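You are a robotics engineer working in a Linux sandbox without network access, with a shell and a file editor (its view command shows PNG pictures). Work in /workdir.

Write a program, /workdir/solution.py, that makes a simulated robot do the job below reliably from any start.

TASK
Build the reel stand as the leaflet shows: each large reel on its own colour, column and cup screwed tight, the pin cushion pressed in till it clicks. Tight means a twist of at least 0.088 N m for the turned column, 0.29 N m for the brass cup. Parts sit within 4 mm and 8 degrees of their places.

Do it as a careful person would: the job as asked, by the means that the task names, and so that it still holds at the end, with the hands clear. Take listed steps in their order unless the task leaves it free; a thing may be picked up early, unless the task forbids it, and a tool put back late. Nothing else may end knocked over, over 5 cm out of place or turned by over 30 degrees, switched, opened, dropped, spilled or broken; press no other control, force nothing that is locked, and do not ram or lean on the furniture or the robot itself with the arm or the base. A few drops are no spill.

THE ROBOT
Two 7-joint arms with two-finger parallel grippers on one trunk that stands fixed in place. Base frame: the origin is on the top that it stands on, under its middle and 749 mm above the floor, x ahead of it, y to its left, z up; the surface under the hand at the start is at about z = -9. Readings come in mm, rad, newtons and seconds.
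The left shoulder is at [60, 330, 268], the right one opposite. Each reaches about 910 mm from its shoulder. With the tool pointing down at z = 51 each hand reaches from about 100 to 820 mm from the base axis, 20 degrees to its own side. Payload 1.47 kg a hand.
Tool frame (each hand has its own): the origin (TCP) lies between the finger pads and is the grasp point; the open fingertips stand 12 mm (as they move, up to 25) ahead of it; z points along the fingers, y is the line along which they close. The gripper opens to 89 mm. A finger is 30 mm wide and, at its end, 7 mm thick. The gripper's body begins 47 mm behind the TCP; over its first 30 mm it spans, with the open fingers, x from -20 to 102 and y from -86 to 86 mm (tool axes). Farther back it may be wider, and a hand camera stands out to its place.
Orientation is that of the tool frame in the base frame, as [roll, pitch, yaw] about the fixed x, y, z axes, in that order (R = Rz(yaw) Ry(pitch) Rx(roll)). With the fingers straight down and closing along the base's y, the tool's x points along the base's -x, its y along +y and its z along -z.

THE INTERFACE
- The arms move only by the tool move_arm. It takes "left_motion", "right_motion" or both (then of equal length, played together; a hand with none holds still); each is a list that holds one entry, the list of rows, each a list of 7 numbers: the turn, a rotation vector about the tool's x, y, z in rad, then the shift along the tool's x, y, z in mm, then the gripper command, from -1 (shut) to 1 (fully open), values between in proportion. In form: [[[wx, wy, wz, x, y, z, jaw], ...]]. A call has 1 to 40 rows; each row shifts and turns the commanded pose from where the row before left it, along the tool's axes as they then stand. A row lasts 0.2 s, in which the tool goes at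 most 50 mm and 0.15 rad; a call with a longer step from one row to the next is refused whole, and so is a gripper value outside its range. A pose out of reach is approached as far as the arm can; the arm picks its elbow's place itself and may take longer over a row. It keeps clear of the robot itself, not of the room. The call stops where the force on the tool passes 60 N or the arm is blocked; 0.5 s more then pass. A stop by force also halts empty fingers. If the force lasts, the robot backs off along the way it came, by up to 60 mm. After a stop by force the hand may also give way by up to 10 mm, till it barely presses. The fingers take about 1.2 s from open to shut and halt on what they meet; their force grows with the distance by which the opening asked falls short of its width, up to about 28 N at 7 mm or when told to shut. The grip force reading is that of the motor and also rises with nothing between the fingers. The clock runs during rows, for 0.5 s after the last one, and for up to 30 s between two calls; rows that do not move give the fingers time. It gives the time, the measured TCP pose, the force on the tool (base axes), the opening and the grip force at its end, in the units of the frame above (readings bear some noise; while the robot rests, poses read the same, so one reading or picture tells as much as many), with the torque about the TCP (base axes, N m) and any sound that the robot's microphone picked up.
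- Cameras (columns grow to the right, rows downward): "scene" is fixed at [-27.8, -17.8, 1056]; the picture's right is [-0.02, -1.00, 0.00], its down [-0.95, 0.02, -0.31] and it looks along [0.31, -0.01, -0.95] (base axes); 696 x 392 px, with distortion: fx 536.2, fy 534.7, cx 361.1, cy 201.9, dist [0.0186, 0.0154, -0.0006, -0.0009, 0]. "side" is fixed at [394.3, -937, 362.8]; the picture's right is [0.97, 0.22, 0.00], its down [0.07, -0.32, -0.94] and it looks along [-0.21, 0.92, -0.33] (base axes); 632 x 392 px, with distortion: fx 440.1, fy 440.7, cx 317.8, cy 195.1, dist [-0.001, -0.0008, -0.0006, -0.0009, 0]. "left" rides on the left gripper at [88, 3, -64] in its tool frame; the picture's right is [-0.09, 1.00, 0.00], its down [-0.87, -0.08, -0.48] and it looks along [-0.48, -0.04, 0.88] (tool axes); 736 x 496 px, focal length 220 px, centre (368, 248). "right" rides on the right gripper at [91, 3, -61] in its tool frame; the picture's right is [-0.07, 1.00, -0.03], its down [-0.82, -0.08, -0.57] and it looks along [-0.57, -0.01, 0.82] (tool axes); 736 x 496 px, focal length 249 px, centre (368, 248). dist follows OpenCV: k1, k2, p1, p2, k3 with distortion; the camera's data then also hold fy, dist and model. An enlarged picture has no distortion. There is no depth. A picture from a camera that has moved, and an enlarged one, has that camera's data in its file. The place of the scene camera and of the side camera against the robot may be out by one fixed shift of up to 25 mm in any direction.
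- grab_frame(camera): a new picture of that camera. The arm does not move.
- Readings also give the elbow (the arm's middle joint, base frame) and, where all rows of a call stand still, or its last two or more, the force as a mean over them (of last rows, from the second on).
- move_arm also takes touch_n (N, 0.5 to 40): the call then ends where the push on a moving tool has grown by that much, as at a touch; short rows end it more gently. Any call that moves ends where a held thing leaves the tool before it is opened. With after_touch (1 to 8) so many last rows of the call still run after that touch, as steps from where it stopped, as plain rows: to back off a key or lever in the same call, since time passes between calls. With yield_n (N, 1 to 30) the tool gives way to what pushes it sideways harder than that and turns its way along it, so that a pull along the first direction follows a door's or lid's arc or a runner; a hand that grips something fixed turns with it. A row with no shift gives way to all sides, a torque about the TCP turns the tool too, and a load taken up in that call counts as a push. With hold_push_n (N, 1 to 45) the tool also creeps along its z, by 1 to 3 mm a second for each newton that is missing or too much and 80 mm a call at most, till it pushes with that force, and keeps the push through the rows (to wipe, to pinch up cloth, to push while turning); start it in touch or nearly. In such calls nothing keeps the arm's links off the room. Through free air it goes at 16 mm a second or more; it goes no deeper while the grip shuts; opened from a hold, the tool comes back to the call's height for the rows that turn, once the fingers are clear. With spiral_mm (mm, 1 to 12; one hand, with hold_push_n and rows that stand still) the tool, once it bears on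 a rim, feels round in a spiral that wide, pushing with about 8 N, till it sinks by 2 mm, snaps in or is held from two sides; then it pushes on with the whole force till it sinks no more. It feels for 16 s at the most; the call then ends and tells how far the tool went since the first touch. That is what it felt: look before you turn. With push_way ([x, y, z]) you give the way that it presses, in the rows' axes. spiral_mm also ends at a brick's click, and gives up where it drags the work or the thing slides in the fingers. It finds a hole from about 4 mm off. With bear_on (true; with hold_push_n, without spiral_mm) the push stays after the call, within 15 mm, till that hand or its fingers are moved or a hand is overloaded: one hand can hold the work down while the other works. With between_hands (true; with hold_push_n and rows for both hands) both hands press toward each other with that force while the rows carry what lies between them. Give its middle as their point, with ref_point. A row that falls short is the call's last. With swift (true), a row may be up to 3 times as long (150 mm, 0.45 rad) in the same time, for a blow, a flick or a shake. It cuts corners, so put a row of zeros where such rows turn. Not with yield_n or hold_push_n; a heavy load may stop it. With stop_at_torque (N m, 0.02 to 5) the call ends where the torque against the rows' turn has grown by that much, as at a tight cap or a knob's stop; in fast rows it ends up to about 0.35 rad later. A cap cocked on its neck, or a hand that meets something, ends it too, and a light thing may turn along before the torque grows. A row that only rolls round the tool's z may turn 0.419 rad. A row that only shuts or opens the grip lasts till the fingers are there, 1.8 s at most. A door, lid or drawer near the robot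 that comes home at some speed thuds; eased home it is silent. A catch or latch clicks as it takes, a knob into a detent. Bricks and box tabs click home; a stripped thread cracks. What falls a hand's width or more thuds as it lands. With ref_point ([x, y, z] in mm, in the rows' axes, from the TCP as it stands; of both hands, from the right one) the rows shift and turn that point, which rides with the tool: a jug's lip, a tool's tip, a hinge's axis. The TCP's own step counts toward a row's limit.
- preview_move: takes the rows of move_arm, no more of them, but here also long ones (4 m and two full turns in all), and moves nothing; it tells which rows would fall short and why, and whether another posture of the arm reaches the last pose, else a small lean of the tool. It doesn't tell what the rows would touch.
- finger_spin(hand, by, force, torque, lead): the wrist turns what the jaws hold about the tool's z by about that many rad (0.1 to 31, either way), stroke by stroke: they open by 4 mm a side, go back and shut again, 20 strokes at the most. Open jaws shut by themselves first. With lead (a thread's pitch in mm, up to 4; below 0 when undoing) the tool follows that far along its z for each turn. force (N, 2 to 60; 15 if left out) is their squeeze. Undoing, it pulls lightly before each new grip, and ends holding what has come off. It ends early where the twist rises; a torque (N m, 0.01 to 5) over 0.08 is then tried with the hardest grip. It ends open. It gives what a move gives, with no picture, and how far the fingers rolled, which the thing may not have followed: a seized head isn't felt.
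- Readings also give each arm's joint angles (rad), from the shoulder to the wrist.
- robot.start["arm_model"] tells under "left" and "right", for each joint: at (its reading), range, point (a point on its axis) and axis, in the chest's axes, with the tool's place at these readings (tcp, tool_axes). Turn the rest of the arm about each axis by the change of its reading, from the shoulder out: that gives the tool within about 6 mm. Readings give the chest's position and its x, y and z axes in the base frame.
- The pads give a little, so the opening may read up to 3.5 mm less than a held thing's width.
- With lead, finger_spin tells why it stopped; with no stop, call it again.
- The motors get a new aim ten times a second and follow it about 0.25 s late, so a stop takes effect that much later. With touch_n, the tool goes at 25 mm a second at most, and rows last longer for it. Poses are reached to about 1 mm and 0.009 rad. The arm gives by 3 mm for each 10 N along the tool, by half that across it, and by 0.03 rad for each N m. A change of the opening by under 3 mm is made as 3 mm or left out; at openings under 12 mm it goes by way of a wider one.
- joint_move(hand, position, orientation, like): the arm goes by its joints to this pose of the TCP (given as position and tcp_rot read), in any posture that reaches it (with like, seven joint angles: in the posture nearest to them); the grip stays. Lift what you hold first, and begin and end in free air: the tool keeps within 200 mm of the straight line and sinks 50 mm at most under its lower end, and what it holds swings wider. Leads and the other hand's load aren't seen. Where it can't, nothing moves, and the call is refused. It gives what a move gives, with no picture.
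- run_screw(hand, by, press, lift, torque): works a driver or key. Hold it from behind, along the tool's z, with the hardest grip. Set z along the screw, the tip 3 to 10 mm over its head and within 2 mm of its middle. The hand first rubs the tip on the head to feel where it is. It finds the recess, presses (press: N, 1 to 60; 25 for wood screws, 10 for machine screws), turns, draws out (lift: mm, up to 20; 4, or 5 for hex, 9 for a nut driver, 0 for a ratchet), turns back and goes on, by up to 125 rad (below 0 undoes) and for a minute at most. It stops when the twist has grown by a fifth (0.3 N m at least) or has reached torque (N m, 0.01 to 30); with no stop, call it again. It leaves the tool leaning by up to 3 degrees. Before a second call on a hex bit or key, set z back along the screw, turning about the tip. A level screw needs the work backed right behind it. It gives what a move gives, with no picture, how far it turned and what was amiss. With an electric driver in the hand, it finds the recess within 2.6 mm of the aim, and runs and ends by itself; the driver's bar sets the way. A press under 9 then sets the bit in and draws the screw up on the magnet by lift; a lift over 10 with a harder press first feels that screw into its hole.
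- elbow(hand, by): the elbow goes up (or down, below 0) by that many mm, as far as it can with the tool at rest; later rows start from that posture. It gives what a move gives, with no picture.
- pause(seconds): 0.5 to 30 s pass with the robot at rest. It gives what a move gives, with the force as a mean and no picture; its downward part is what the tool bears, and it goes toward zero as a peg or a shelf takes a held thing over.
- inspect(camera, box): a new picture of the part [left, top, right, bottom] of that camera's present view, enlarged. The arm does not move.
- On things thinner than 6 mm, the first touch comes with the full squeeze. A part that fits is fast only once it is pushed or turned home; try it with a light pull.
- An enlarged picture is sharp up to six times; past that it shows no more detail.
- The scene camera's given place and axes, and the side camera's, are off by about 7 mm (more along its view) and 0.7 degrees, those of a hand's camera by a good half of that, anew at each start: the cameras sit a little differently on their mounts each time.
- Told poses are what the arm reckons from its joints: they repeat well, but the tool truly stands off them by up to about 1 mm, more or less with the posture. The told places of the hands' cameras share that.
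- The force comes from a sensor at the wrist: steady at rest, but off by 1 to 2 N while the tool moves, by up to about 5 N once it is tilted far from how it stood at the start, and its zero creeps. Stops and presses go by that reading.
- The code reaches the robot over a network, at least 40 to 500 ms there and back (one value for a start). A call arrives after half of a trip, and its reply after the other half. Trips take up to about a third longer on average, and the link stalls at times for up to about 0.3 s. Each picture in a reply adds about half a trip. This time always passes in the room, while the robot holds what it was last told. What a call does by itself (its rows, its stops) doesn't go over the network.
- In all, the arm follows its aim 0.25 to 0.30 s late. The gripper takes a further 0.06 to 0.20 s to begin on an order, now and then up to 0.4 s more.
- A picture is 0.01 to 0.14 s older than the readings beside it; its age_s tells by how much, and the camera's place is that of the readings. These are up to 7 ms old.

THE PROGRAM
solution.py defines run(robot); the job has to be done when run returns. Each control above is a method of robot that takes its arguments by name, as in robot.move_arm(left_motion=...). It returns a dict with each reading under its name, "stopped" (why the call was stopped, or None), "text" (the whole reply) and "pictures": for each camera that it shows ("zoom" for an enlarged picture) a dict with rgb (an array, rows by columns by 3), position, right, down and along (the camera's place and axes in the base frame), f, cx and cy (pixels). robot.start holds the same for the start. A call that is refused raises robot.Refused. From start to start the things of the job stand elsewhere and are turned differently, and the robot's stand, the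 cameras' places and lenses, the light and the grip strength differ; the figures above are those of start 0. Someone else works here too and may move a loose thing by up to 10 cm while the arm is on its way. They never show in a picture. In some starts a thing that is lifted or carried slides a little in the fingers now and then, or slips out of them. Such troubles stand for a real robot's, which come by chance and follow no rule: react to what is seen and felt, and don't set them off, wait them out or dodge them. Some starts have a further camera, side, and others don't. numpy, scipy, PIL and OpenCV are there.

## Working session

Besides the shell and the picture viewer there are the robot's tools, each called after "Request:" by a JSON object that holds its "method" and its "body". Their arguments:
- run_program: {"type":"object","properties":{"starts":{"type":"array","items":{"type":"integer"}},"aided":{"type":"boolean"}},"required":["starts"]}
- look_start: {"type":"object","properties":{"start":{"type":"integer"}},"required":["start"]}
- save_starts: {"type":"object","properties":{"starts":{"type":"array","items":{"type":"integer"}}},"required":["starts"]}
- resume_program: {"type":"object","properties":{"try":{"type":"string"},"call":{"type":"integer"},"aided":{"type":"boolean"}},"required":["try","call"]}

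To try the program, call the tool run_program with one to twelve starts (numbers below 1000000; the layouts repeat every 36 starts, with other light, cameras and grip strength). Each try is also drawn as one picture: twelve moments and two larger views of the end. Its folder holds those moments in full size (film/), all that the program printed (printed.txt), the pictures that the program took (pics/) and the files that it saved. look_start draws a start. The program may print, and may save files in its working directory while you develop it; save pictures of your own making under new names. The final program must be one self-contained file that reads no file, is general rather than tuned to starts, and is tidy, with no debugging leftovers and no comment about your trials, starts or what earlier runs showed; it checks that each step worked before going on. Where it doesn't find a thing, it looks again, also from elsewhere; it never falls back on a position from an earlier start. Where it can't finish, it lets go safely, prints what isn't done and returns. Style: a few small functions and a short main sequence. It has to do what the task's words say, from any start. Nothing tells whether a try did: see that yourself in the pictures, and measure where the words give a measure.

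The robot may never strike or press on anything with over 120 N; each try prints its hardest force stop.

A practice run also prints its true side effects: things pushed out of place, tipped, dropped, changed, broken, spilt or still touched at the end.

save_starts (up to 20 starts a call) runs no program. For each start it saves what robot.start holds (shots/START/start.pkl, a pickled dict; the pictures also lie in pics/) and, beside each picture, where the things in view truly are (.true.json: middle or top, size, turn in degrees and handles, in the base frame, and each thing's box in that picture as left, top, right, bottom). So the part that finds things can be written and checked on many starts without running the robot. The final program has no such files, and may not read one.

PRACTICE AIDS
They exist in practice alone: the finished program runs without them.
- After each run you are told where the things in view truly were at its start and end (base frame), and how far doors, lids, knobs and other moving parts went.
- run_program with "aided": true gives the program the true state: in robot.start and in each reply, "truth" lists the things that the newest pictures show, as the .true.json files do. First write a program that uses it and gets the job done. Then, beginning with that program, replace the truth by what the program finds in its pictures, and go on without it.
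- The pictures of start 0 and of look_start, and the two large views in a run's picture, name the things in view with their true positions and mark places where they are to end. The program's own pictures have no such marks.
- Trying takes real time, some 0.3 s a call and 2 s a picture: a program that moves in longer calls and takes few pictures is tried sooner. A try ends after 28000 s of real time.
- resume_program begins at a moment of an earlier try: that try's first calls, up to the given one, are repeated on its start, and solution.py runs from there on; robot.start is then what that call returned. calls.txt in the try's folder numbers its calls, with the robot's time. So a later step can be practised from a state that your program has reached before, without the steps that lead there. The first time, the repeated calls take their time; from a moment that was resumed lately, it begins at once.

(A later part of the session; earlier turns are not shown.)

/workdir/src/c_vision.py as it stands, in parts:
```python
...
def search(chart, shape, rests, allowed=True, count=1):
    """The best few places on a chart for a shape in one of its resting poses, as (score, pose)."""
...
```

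```bash
cd /workdir && for s in 160 163; do echo == $s; grep -E "PART|FAILED|DROP|SPIRAL|stroke twist|YAWS|heard|survey base|seated|inserted|hover" runs/024_start$s/log.txt | grep -v "dropped for" | awk '/PART tier/{p=1} p' | cut -c1-200 | head -48; done
```

```text
== 160
535 PART tier t 863.2 cpu 204
539   hover the tier left [ 229.2 -262.4   38.5] tilt 0.00 rank 0 cost 3.2 of 175 (0,)
547 DROP tier [ 254.4 -111.2  201.2]
583 survey base [253.5 -67.6 101.4] block [ 442 -295    6]; tier [ 277 -240   10]; cup [ 311 -507   11]; pin [ 425 -239   24]; pin [ 438 -280   24]; pin [ 447 -313   24]; pin [ 455 -348   24]; small [
589   hover the tier left [ 277.  -240.    38.5] tilt 0.00 rank 0 cost 2.1 of 261 (0,)
600   hover the tier's place left [253.5 -67.7 130.9] tilt 0.00 rank 0 cost 1.2 of 4 ()
608    inserted [ 0.3 -0.2 -0.1]
611    seated tier q 0.96 [-0.6 -0.   0.3  0.2] TRUE upper tier d [-0.1 -0.6  0.4] tilt 0
612    YAWS [('reel ', [253.0, -68.0, 24.0], -168.0), ('upper', [253.0, -68.0, 103.0], 12.0), ('turne', [253.0, -68.0, 71.0], 47.0)]
612 PART cup t 992.1 cpu 237
619   hover the cup right [ 310.2 -507.8   36.4] tilt 0.15 rank 0 cost 3.6 of 124 (-0.15,)
626 DROP cup [ 339.1 -457.9  106.3]
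662 survey base [253.9 -68.1 101.7] block [ 441 -295    6]; cup [ 405 -439   11]T179; pin [ 425 -239   24]; pin [ 435 -280   24]; pin [ 446 -313   24]; pin [ 455 -349   24]; small [270  82  11]; small
666   hover the cup right [ 404.6 -438.7   40. ] tilt 0.00 rank 0 cost 21.4 of 23 (3.141592653589793,)
694   hover the cup's place left [253.9 -68.1 156.8] tilt 0.00 rank 0 cost 1.2 of 19 ()
702    inserted [-0.   0.1  4.2]
705   hover the cup left [253.3 -68.1 160.8] tilt 0.00 rank 0 cost 6.7 of 2 ()
730    stroke twist 0.04
754    stroke twist 0.03
778    stroke twist 0.03
807    stroke twist 0.44
812    seated cup q 0.94 [0.2 0.2 0.4 0.1] TRUE upper tier d [ -0.   -0.8 -29.3] tilt 0
813    YAWS [('reel ', [254.0, -68.0, 24.0], -169.0), ('upper', [254.0, -69.0, 103.0], 11.0), ('turne', [254.0, -68.0, 71.0], 47.0)]
813 PART pin t 1294.5 cpu 295
818   hover the pin right [ 424.9 -239.4   48.2] tilt 0.00 rank 0 cost 3.6 of 297 (0,)
828   hover the pin's place right [244.8 -24.  139. ] tilt 0.00 rank 0 cost 1.8 of 8 ()
836       r p [245.8, -24.7, 150.7] j7 -0.742 F [0.4, -1.9, 8.1] Tz -0.01 o 6.6 g 28.1 SPIRAL  [0.2, -0.6, 0.1] 
836 FAILED in insert the pin does not go home q 0.95
841   hover a free spot right [404.6 271.2  43.8] tilt 0.00 rank 0 cost 0.5 of 39 ()
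875 survey base [254.3 -68.5 103.4] block [ 441 -293    6]; pin [ 437 -275   24]; pin [405 272  18]; pin [ 446 -311   24]; pin [ 455 -346   24]; small [270  81  11]; small [421 -24  11]; small [459 10
881   hover the pin left [ 437.  -274.5   48.2] tilt 0.00 rank 0 cost 3.7 of 265 (0,)
888 DROP pin [ 389.9 -234.1  185.5]
889     ['heard: thud']
924 survey base [254.5 -68.5 103.2] block [ 441 -292    6]; pin [ 428 -245   24]; pin [405 272  18]; pin [ 446 -311   24]; pin [ 453 -345   24]; small [270  82  11]; small [422 -25  11]; small [459 10
930   hover the pin left [ 428.4 -245.2   48.2] tilt 0.00 rank 0 cost 3.7 of 291 (0,)
931 FAILED in locate the pin is not where it was seen q 0.34
965 survey base [254.6 -68.6  99. ] block [ 442 -292    6]; pin [ 318 -102   18]T89; pin [405 272  18]; pin [ 446 -311   24]; pin [ 455 -346   24]; small [270  81  11]; small [422 -25  11]; small [459
965 FAILED in hover no hand can get at the pin q 0.22
997 survey base [254.4 -68.3 103.5] block [ 441 -292    6]; pin [ 318 -102   18]T89; pin [405 272  18]; pin [ 446 -311   24]; pin [ 455 -344   24]; small [270  81  11]; small [422 -25  11]; small [459
997 FAILED in hover no hand can get at the pin q 0.29
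1030 survey base [254.4 -68.5  99. ] block [ 441 -292    6]; pin [ 313 -107   18]T89; pin [405 272  18]; pin [ 446 -311   24]; pin [ 454 -346   24]; small [270  82  11]; small [421 -25  11]; small [45
1030 FAILED in hover no hand can get at the pin q 0.32
1063 survey base [254.3 -68.7 103.3] block [ 441 -292    6]; pin [ 320 -101   18]T89; pin [405 272  18]; pin [ 446 -311   24]; pin [ 455 -345   24]; small [270  81  11]; small [423 -23  11]; small [45
1063 FAILED in hover no hand can get at the pin q 0.20
1063 FAILED in add_part the pin could not be fitted q 0.20
1063 FAILED in add_part the pin could not be fitted q 0.20
== 163
520 PART tier t 775.1 cpu 124
523   hover the tier right [ 258.1 -153.6   42. ] tilt 0.00 rank 0 cost 1.6 of 313 (0,)
533   hover the tier's place right [213.6  43.2 137. ] tilt 0.00 rank 0 cost 1.3 of 4 ()
541    inserted [0.7 0.7 0.5]
544    seated tier q 0.96 [ 0.   1.   0.6 -0.3] TRUE upper tier d [ 0.4 -0.1  0.8] tilt 0
545    YAWS [('reel ', [214.0, 42.0, 27.0], 106.0), ('upper', [214.0, 43.0, 109.0], 106.0), ('turne', [214.0, 42.0, 76.0], 152.0)]
545 PART cup t 809.4 cpu 127
548   hover the cup right [342.3 280.9  39.4] tilt 0.00 rank 0 cost 1.9 of 303 (0,)
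555 DROP cup [234.5  86.9 234.2]
591 survey base [215.1  41.5  18.3] block [192 394  10]; cup [365 120  15]T180; pin [248 396  27]; pin [211 395  27]; pin [173 394  27]; pin [135 394  27]; small [216 258  15]; small [476 -11  15]; sm
596   hover the cup left [364.9 119.9  43.4] tilt 0.00 rank 0 cost 20.5 of 43 (3.141592653589793,)
623   hover the cup's place right [215.1  41.5 163.1] tilt 0.00 rank 0 cost 1.2 of 19 ()
631       r p [213.2, 41.6, 170.2] j7 -0.08 F [-0.2, 0.8, -0.3] Tz -0.01 o 45.6 g 27.0 SPIRAL  [-0.1, -0.7, 0.0]  it sank and bears again, or is held fro
631 FAILED in insert the cup does not go home q 0.95
636   hover a free spot right [392.7  58.9  39.4] tilt 0.00 rank 0 cost 0.5 of 47 ()
669 FAILED in survey the base is not to be seen q 0.95
702 FAILED in survey the base is not to be seen q 0.95
735 FAILED in survey the base is not to be seen q 0.95
768 survey base [214.   41.9  18.9] block [192 394  10]; cup [397  59  19]; pin [248 395  27]; pin [211 394  27]; pin [172 394  27]; pin [135 394  27]; small [216 257  15]; small [476 -10  15]; small 
771   hover the cup right [396.9  59.3  43. ] tilt 0.00 rank 0 cost 1.8 of 328 (0,)
780   hover the cup's place right [214.2  41.9 163.3] tilt 0.01 rank 0 cost 1.2 of 19 ()
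788       r p [213.8, 43.2, 171.6] j7 0.436 F [0.0, 0.7, 0.8] Tz 0.04 o 45.2 g 26.5 SPIRAL  [1.5, -0.9, -6.6]  it sank and bears again, or is held fro
788 FAILED in insert the cup does not go home q 0.96
793   hover a free spot right [ 357.4 -141.5   39.6] tilt 0.01 rank 0 cost 0.3 of 46 ()
826 FAILED in survey the base is not to be seen q 0.96
826 FAILED in add_part the cup could not be fitted q 0.96
826 FAILED in add_part the cup could not be fitted q 0.96
```

```bash
cd /workdir; awk '$1>=813 && $1<=837' runs/024_start160/log.txt | cut -c1-220; echo;  awk '($1>=596 && $1<=632)||($1>=771&&$1<=789)' runs/024_start163/log.txt | cut -c1-220; ls runs/024_start160/v08[23]* runs/024_start163/v062* runs/024_start163/v078*; grep -h -E "^ *[0-9]+ +locate tier" runs/024_start160/log.txt | cut -c1-120; grep "survey base" runs/024_start160/log.txt | cut -c1-50
```

```text
813    YAWS [('reel ', [254.0, -68.0, 24.0], -169.0), ('upper', [254.0, -69.0, 103.0], 11.0), ('turne', [254.0, -68.0, 71.0], 47.0)]
813 PART pin t 1294.5 cpu 295
818   hover the pin right [ 424.9 -239.4   48.2] tilt 0.00 rank 0 cost 3.6 of 297 (0,)
819    locate pin r q 0.61 at [ 425.8 -240.1    1.2] moved [ 1.  -0.7] -3.9
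823    took 6.6 of 7.0 off [ 0.1 -0.8 -0.7]
828   hover the pin's place right [244.8 -24.  139. ] tilt 0.00 rank 0 cost 1.8 of 8 ()
830    hold pin q 0.91 foot [1.1 0.1 1.6] tilt [0.  6.3 0. ] tight 0.78 [ 0.7  0.1 -0.6] o 6.6 TRUE brass pin d [-0.1  0.4  0.6] tilt 4 x [-0.2  1.  -0. ]
831    locate tier r q 0.95 at [254.3 -69.   88.2] moved [ 0.3 -0.8] -0.1
834       r p [245.1, -24.9, 151.0] j7 -0.742 F [-0.6, -1.3, 1.3] Tz -0.03 o 6.6 g 27.8   touch
835       r p [245.6, -24.0, 150.8] j7 -0.749 F [-2.0, -3.4, 7.2] Tz -0.01 o 6.6 g 27.6  
836       r p [245.8, -24.7, 150.7] j7 -0.742 F [0.4, -1.9, 8.1] Tz -0.01 o 6.6 g 28.1 SPIRAL  [0.2, -0.6, 0.1] 
836 FAILED in insert the pin does not go home q 0.95

596   hover the cup left [364.9 119.9  43.4] tilt 0.00 rank 0 cost 20.5 of 43 (3.141592653589793,)
597    locate cup l q 0.92 at [363.8 121.1  30.6] moved [-1.1  1.2] 0.2
601    took 21.6 of 23.1 off [ 0.1 -0.  -0.1]
613    took 45.6 of 46.1 off [-0.  -0.4 -0.6]
616   done hand_over
623   hover the cup's place right [215.1  41.5 163.1] tilt 0.00 rank 0 cost 1.2 of 19 ()
625    hold cup q 0.97 foot [ 0.6 -0.8  3.3] tilt [ 0.  -0.5 -0. ] tight 0.24 [ 0.2 -0.   0.2] o 45.6 TRUE upper tier d [ -2.2   0.8 -99.6] tilt 0 x [0.3 1.  0. ]
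626    locate tier r q 0.95 at [213.4  42.8  93.5] moved [-1.6  1.3] -0.1
629       r p [213.3, 42.3, 170.4] j7 -0.08 F [-0.1, 0.0, 0.0] Tz 0.01 o 45.6 g 27.0   touch
630       r p [213.4, 42.5, 170.4] j7 -0.08 F [-1.5, -3.3, 6.3] Tz -0.01 o 45.6 g 26.4  
631       r p [213.2, 41.6, 170.2] j7 -0.08 F [-0.2, 0.8, -0.3] Tz -0.01 o 45.6 g 27.0 SPIRAL  [-0.1, -0.7, 0.0]  it sank and bears again, or is held fro
631 FAILED in insert the cup does not go home q 0.95
771   hover the cup right [396.9  59.3  43. ] tilt 0.00 rank 0 cost 1.8 of 328 (0,)
772    locate cup r q 0.87 at [396.6  61.5   2.8] moved [-0.3  2.3] -8.4
776    took 45.2 of 46.1 off [ 0.1  0.7 -0.2]
780   hover the cup's place right [214.2  41.9 163.3] tilt 0.01 rank 0 cost 1.2 of 19 ()
782    hold cup q 0.93 foot [-2.1 -0.6  4.3] tilt [-0.  -0.2  0. ] tight 0.6 [-0.7 -0.5  2.2] o 45.2 TRUE upper tier d [  -2.    -0.1 -100. ] tilt 0 x [0.7 0.7 0. ]
783    locate tier r q 0.96 at [211.9  43.1  93.5] moved [-2.1  1.2] -0.4
786       r p [211.8, 43.8, 178.4] j7 0.435 F [-0.3, -0.1, 0.3] Tz 0.01 o 45.2 g 27.3   touch
787       r p [212.1, 44.0, 178.3] j7 0.433 F [-1.1, -1.3, 7.1] Tz 0.01 o 45.2 g 27.4  
788       r p [213.8, 43.2, 171.6] j7 0.436 F [0.0, 0.7, 0.8] Tz 0.04 o 45.2 g 26.5 SPIRAL  [1.5, -0.9, -6.6]  it sank and bears again, or is held fro
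788 FAILED in insert the cup does not go home q 0.96
runs/024_start160/v0830_hold.pkl
runs/024_start160/v0831_locate.pkl
runs/024_start163/v0625_hold.pkl
runs/024_start163/v0626_locate.pkl
runs/024_start163/v0782_hold.pkl
runs/024_start163/v0783_locate.pkl
540    locate tier l q 0.94 at [ 229.4 -262.    -3.9] moved [0.2 0.4] -0.2
590    locate tier l q 0.95 at [ 277.1 -239.6   -3.9] moved [0.2 0.4] -0.4
697    locate tier l q 0.96 at [253.3 -68.1  88.2] moved [-0.6  0. ] -0.1
706    locate tier l q 0.96 at [253.3 -68.   88.2] moved [-0.1  0.1] 0.3
810    locate tier l q 0.94 at [254.  -68.2  88.2] moved [ 0.8 -0.2] -0.0
831    locate tier r q 0.95 at [254.3 -69.   88.2] moved [ 0.3 -0.8] -0.1
92 survey base [253.8 -67.7 101.5] block [ 442 -29
151 survey base [253.8 -67.6 101.5] block [ 442 -2
356 survey base [253.9 -67.6 101.5] block [ 442 -2
486 survey base [253.6 -67.8 101.6] block [ 442 -2
583 survey base [253.5 -67.6 101.4] block [ 442 -2
662 survey base [253.9 -68.1 101.7] block [ 441 -2
875 survey base [254.3 -68.5 103.4] block [ 441 -2
924 survey base [254.5 -68.5 103.2] block [ 441 -2
965 survey base [254.6 -68.6  99. ] block [ 442 -2
997 survey base [254.4 -68.3 103.5] block [ 441 -2
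1030 survey base [254.4 -68.5  99. ] block [ 441 -
1063 survey base [254.3 -68.7 103.3] block [ 441 -
```

```bash
cd /workdir && cat tools/holds.py; python3 tools/holds.py runs/020*/log.txt runs/024*/log.txt | cut -c1-200 | tail -50
```

```text
import sys,re,numpy as np
n=0
for f in sys.argv[1:]:
    L=open(f).read().split('\n')
    for i,l in enumerate(L):
        m=re.search(r' hold (\w+).*TRUE (.*) d \[(.*?)\] tilt (\d+)',l)
        if m and m[1] not in('cup','cushion'):
            d=np.array(m[3].split(),float); n+=1
            if np.linalg.norm(d)>2 or 2<int(m[4])<178: print(f.split('/')[1][-3:],re.sub(r' +',' ',l)[:190],'|',[re.sub(' +',' ',x)[-40:] for x in L[i:i+6] if 'inserted' in x or 'FAILED' in x][:1])
print(n)
149 536 hold small reel q 0.84 foot [-0.4 0.1 0.9] tilt [ 0. 5.9 -0. ] tight 0.96 [-0.3 0.2 -0.2] o 23.5 TRUE small white d [-1.7 -0.7 0.8] tilt 0 x [0.9 0.4 0. ] | ['542 inserted [1. 0. 0.2]']
150 846 hold small reel q 0.78 foot [-1.8 -0.2 -1.5] tilt [ 0. -2.3 -0. ] tight 0.7 [-2. -0.1 -0.5] o 24.4 TRUE small white d [-0.2 0.9 3.2] tilt 0 x [-0.2 0.9 -0.4] | ['852 inserted [-0.1 0.1 -2.2]']
158 172 hold column q 0.88 foot [-0.6 -0.1 2.6] tilt [-0. 0.2 0. ] tight 0.91 [-0.2 -0. 1.8] o 30.0 TRUE turned colum d [ 0.5 -0.6 -4.3] tilt 1 x [0.5 0.9 0. ] | ['180 inserted [-4.3 1.8 4. ]']
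158 367 hold large reel q 0.94 foot [ 2.6 0.3 -0.6] tilt [-0. -0.3 -0. ] tight 0.83 [0.2 0.2 1.2] o 33.2 TRUE large green d [ 2.7 -1.6 -0.8] tilt 1 x [ 0.7 -0.7 -0. ] | ['375 inserted [ 0.1 -0.3 -1.5]
160 830 hold pin q 0.91 foot [1.1 0.1 1.6] tilt [0. 6.3 0. ] tight 0.78 [ 0.7 0.1 -0.6] o 6.6 TRUE brass pin d [-0.1 0.4 0.6] tilt 4 x [-0.2 1. -0. ] | ['n insert the pin does not go home q 0.95']
165 449 hold large reel q 0.94 foot [ 0.3 -0.2 -2.1] tilt [-0. -0.5 0. ] tight 0.84 [-0.8 -0.2 0.3] o 34.4 TRUE large green d [-1.9 -0.6 1.2] tilt 0 x [-0.2 1. -0. ] | ['455 inserted [-0.3 -0.4 -1. ]'
165 542 hold large reel q 0.94 foot [ 0.8 -0.3 -0.9] tilt [-0. -0.3 0. ] tight 0.94 [ 0.8 -0.3 -0.9] o 34.8 TRUE large pink r d [-2. 0.1 0.2] tilt 0 x [ 0.2 1. -0. ] | ['548 inserted [ 0.4 0.1 -0. ]']
165 772 hold pin q 0.96 foot [-1.2 -0.1 0.6] tilt [ 0. 1.8 -0. ] tight 0.96 [-0.1 -0.1 -0.8] o 7.2 TRUE brass pin d [-1.9 -0.5 0.6] tilt 0 x [ 1. -0.1 -0. ] | ['779 inserted [ 0.3 0.1 -0.7]']
165 821 hold pin q 0.91 foot [-1. -0.5 3. ] tilt [-0. 3.2 0. ] tight 0.95 [ 0.8 -0.3 0.5] o 7.2 TRUE brass pin d [-1.7 0.7 -0.8] tilt 0 x [ 1. -0.1 0. ] | ['827 inserted [-0. -0.5 -0.9]']
165 928 hold small reel q 0.95 foot [-0.2 -0. -4.8] tilt [-0. -1.2 0. ] tight 0.5 [-0. -0. -0.] o 25.2 TRUE small white d [-2.2 -0.2 4.4] tilt 0 x [1. 0. 0.] | ['934 inserted [ 0.6 0. -4.4]']
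244
```

```bash
cd /workdir && python3 - <<'E'
import glob,re
n=0
for f in sorted(glob.glob('runs/02[04]*/log.txt')):
    for l in open(f):
        m=re.search(r' hold .* q ([\d.]+) .* tight ([\d.]+)',l)
        if m:
            n+=1
            if float(m[1])>float(m[2])+.08 or float(m[2])<.6: print(f[14:17],re.sub(' +',' ',l)[:140].split(' x [')[0])
print(n)
E
awk '$1>=905 && $1<=928' runs/024_start165/log.txt | cut -c1-170;awk '$1>=825 && $1<=846' runs/020_start150/log.txt | cut -c1-170; awk '$1>=150 && $1<=182' runs/024_start158/log.txt | cut -c1-170
```

```text
144 431 hold pin q 0.80 foot [ 4.8 0. -5.3] tilt [-0. 7.1 0. ] tight 0.69 [0.1 0.4 0.5] o 7.1 TRUE brass pin d [ 0. -0.3 0.3] tilt 0
146 709 hold cushion q 0.86 foot [-4.1 0.2 2.4] tilt [-0. -7.4 -0. ] tight 0.65 [-0. -0.3 -0.4] o 42.0 TRUE small white d [ -7.1 41.4 -103.6] ti
149 121 hold column q 0.91 foot [1.1 0.2 0.8] tilt [ 0. -0.2 -0. ] tight 0.74 [ 1.8 0.3 -0.5] o 29.5 TRUE turned colum d [-0.7 0.6 -0.1] tilt 0 
149 625 hold cushion q 0.97 foot [ 0.9 0.7 -1.5] tilt [ 0. -1.3 -0. ] tight 0.87 [ 0.5 0.8 -1. ] o 42.7 TRUE small white d [ -12.4 42.6 -102.6] 
150 846 hold small reel q 0.78 foot [-1.8 -0.2 -1.5] tilt [ 0. -2.3 -0. ] tight 0.7 [-2. -0.1 -0.5] o 24.4 TRUE small white d [-0.2 0.9 3.2] til
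152 611 hold cushion q 0.87 foot [-3.7 0.2 0.4] tilt [ 0. -10.1 -0. ] tight 0.75 [ 0.3 0.2 -0.8] o 42.8 TRUE small white d [ 5.7 -41.7 -105.1] t
157 478 hold pin q 0.77 foot [ 6.7 0. -8. ] tilt [0. 6. 0.] tight 0.62 [ 0.4 0.7 -0. ] o 6.3 TRUE brass pin d [0. 0.1 0.3] tilt 0
158 367 hold large reel q 0.94 foot [ 2.6 0.3 -0.6] tilt [-0. -0.3 -0. ] tight 0.83 [0.2 0.2 1.2] o 33.2 TRUE large green d [ 2.7 -1.6 -0.8] til
160 830 hold pin q 0.91 foot [1.1 0.1 1.6] tilt [0. 6.3 0. ] tight 0.78 [ 0.7 0.1 -0.6] o 6.6 TRUE brass pin d [-0.1 0.4 0.6] tilt 4
163 511 hold large reel q 0.92 foot [ 0. -0.6 1.8] tilt [-0. -0.2 0. ] tight 0.59 [ 1.1 -0.6 -0.2] o 35.5 TRUE large pink r d [ 0.1 -0.7 -1.8] t
163 625 hold cup q 0.97 foot [ 0.6 -0.8 3.3] tilt [ 0. -0.5 -0. ] tight 0.24 [ 0.2 -0. 0.2] o 45.6 TRUE upper tier d [ -2.2 0.8 -99.6] tilt 0 x 
163 782 hold cup q 0.93 foot [-2.1 -0.6 4.3] tilt [-0. -0.2 0. ] tight 0.6 [-0.7 -0.5 2.2] o 45.2 TRUE upper tier d [ -2. -0.1 -100. ] tilt 0 x 
165 449 hold large reel q 0.94 foot [ 0.3 -0.2 -2.1] tilt [-0. -0.5 0. ] tight 0.84 [-0.8 -0.2 0.3] o 34.4 TRUE large green d [-1.9 -0.6 1.2] ti
165 928 hold small reel q 0.95 foot [-0.2 -0. -4.8] tilt [-0. -1.2 0. ] tight 0.5 [-0. -0. -0.] o 25.2 TRUE small white d [-2.2 -0.2 4.4] tilt 0
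166 334 hold large reel q 0.96 foot [ 1.3 -0.1 1.4] tilt [-0. 0.7 -0. ] tight 0.58 [ 0.4 -0. -0.2] o 35.3 TRUE large red re d [ 0.3 0.3 -0.8] ti
274
905    inserted [-0.2 -0.1 -1. ]
906    locate tier l q 0.91 at [309.9 -30.3  86.3] moved [-0.1  0.1] -0.4
908    seated small reel q 0.97 [-0.3  0.4  0.1  0.6] TRUE small white  d [ 0.4 -1.7 -0.4] tilt 0
908 PART small reel t 1294.4 cpu 228
915   hover the small reel right [ 353.9 -430.6   29.6] tilt 0.00 rank 0 cost 2.4 of 190 (0,)
916    locate small reel r q 0.90 at [ 352.7 -431.9   -9.9] moved [-1.2 -1.3] -4.4
920    took 25.2 of 26.7 off [-0.  -0.4 -0. ]
926   hover the small reel's place right [356.9 -32.7 141.9] tilt 0.00 rank 0 cost 1.4 of 8 ()
928    hold small reel q 0.95 foot [-0.2 -0.  -4.8] tilt [-0.  -1.2  0. ] tight 0.5 [-0. -0. -0.] o 25.2 TRUE small white  d [-2.2 -0.2  4.4] tilt 0 x [1. 0. 0.]
833 survey base [ 304.4   24.9 -163.4] block [339 404   3]; small [127 221   8]; small [ 449 -333    8]; small [453 355   8]; cushi [459  94   8] cpu 341
833   grasp small reel right lean -0.45 at [126.8 221.1   8. ]
836    locate small reel r q 0.95 at [125.6 221.   -7.2] moved [-1.2 -0.1] 3.6
840    took 25.3 of 25.4 off [-0.1 -0.2 -0.8]
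842     ['right hand out of reach, approached as far as the arm can: row 1 (row 1: the arm would meet the other arm; short by 13.0 mm and 0.0 rad)']
846    hold small reel q 0.78 foot [-1.8 -0.2 -1.5] tilt [ 0.  -2.3 -0. ] tight 0.7 [-2.  -0.1 -0.5] o 24.4 TRUE small white  d [-0.2  0.9  3.2] tilt 0 x [-0.2  0.9 -0.4]
152    took 25.1 of 25.4 off [ 1.1 -0.1  0. ]
162    took 30.0 of 30.9 off [ 0.1 -0.4 -0.3]
165   done hand_over
170   hover the column's place right [287.6 -28.3  95.7] tilt 0.00 rank 0 cost 0.7 of 19 ()
172    hold column q 0.88 foot [-0.6 -0.1  2.6] tilt [-0.   0.2  0. ] tight 0.91 [-0.2 -0.   1.8] o 30.0 TRUE turned colum d [ 0.5 -0.6 -4.3] tilt 1 x [0.5 0.9 0. ]
173    locate base r q 0.82 at [288.2 -27.9  -6.1] moved [0.6 0.4] -0.0
176       r p [287.8, -27.9, 103.2] j7 -0.134 F [-0.2, -0.1, 0.6] Tz 0.0 o 30.0 g 28.1   touch
177       r p [287.9, -27.8, 103.1] j7 -0.134 F [-2.4, -2.8, 7.7] Tz 0.0 o 30.0 g 27.5  
178       r p [283.7, -26.1, 99.7] j7 -0.122 F [0.3, -0.6, 5.3] Tz -0.01 o 30.0 g 28.1 SPIRAL  [-4.2, 1.6, -3.5] 
180    inserted [-4.3  1.8  4. ]
```

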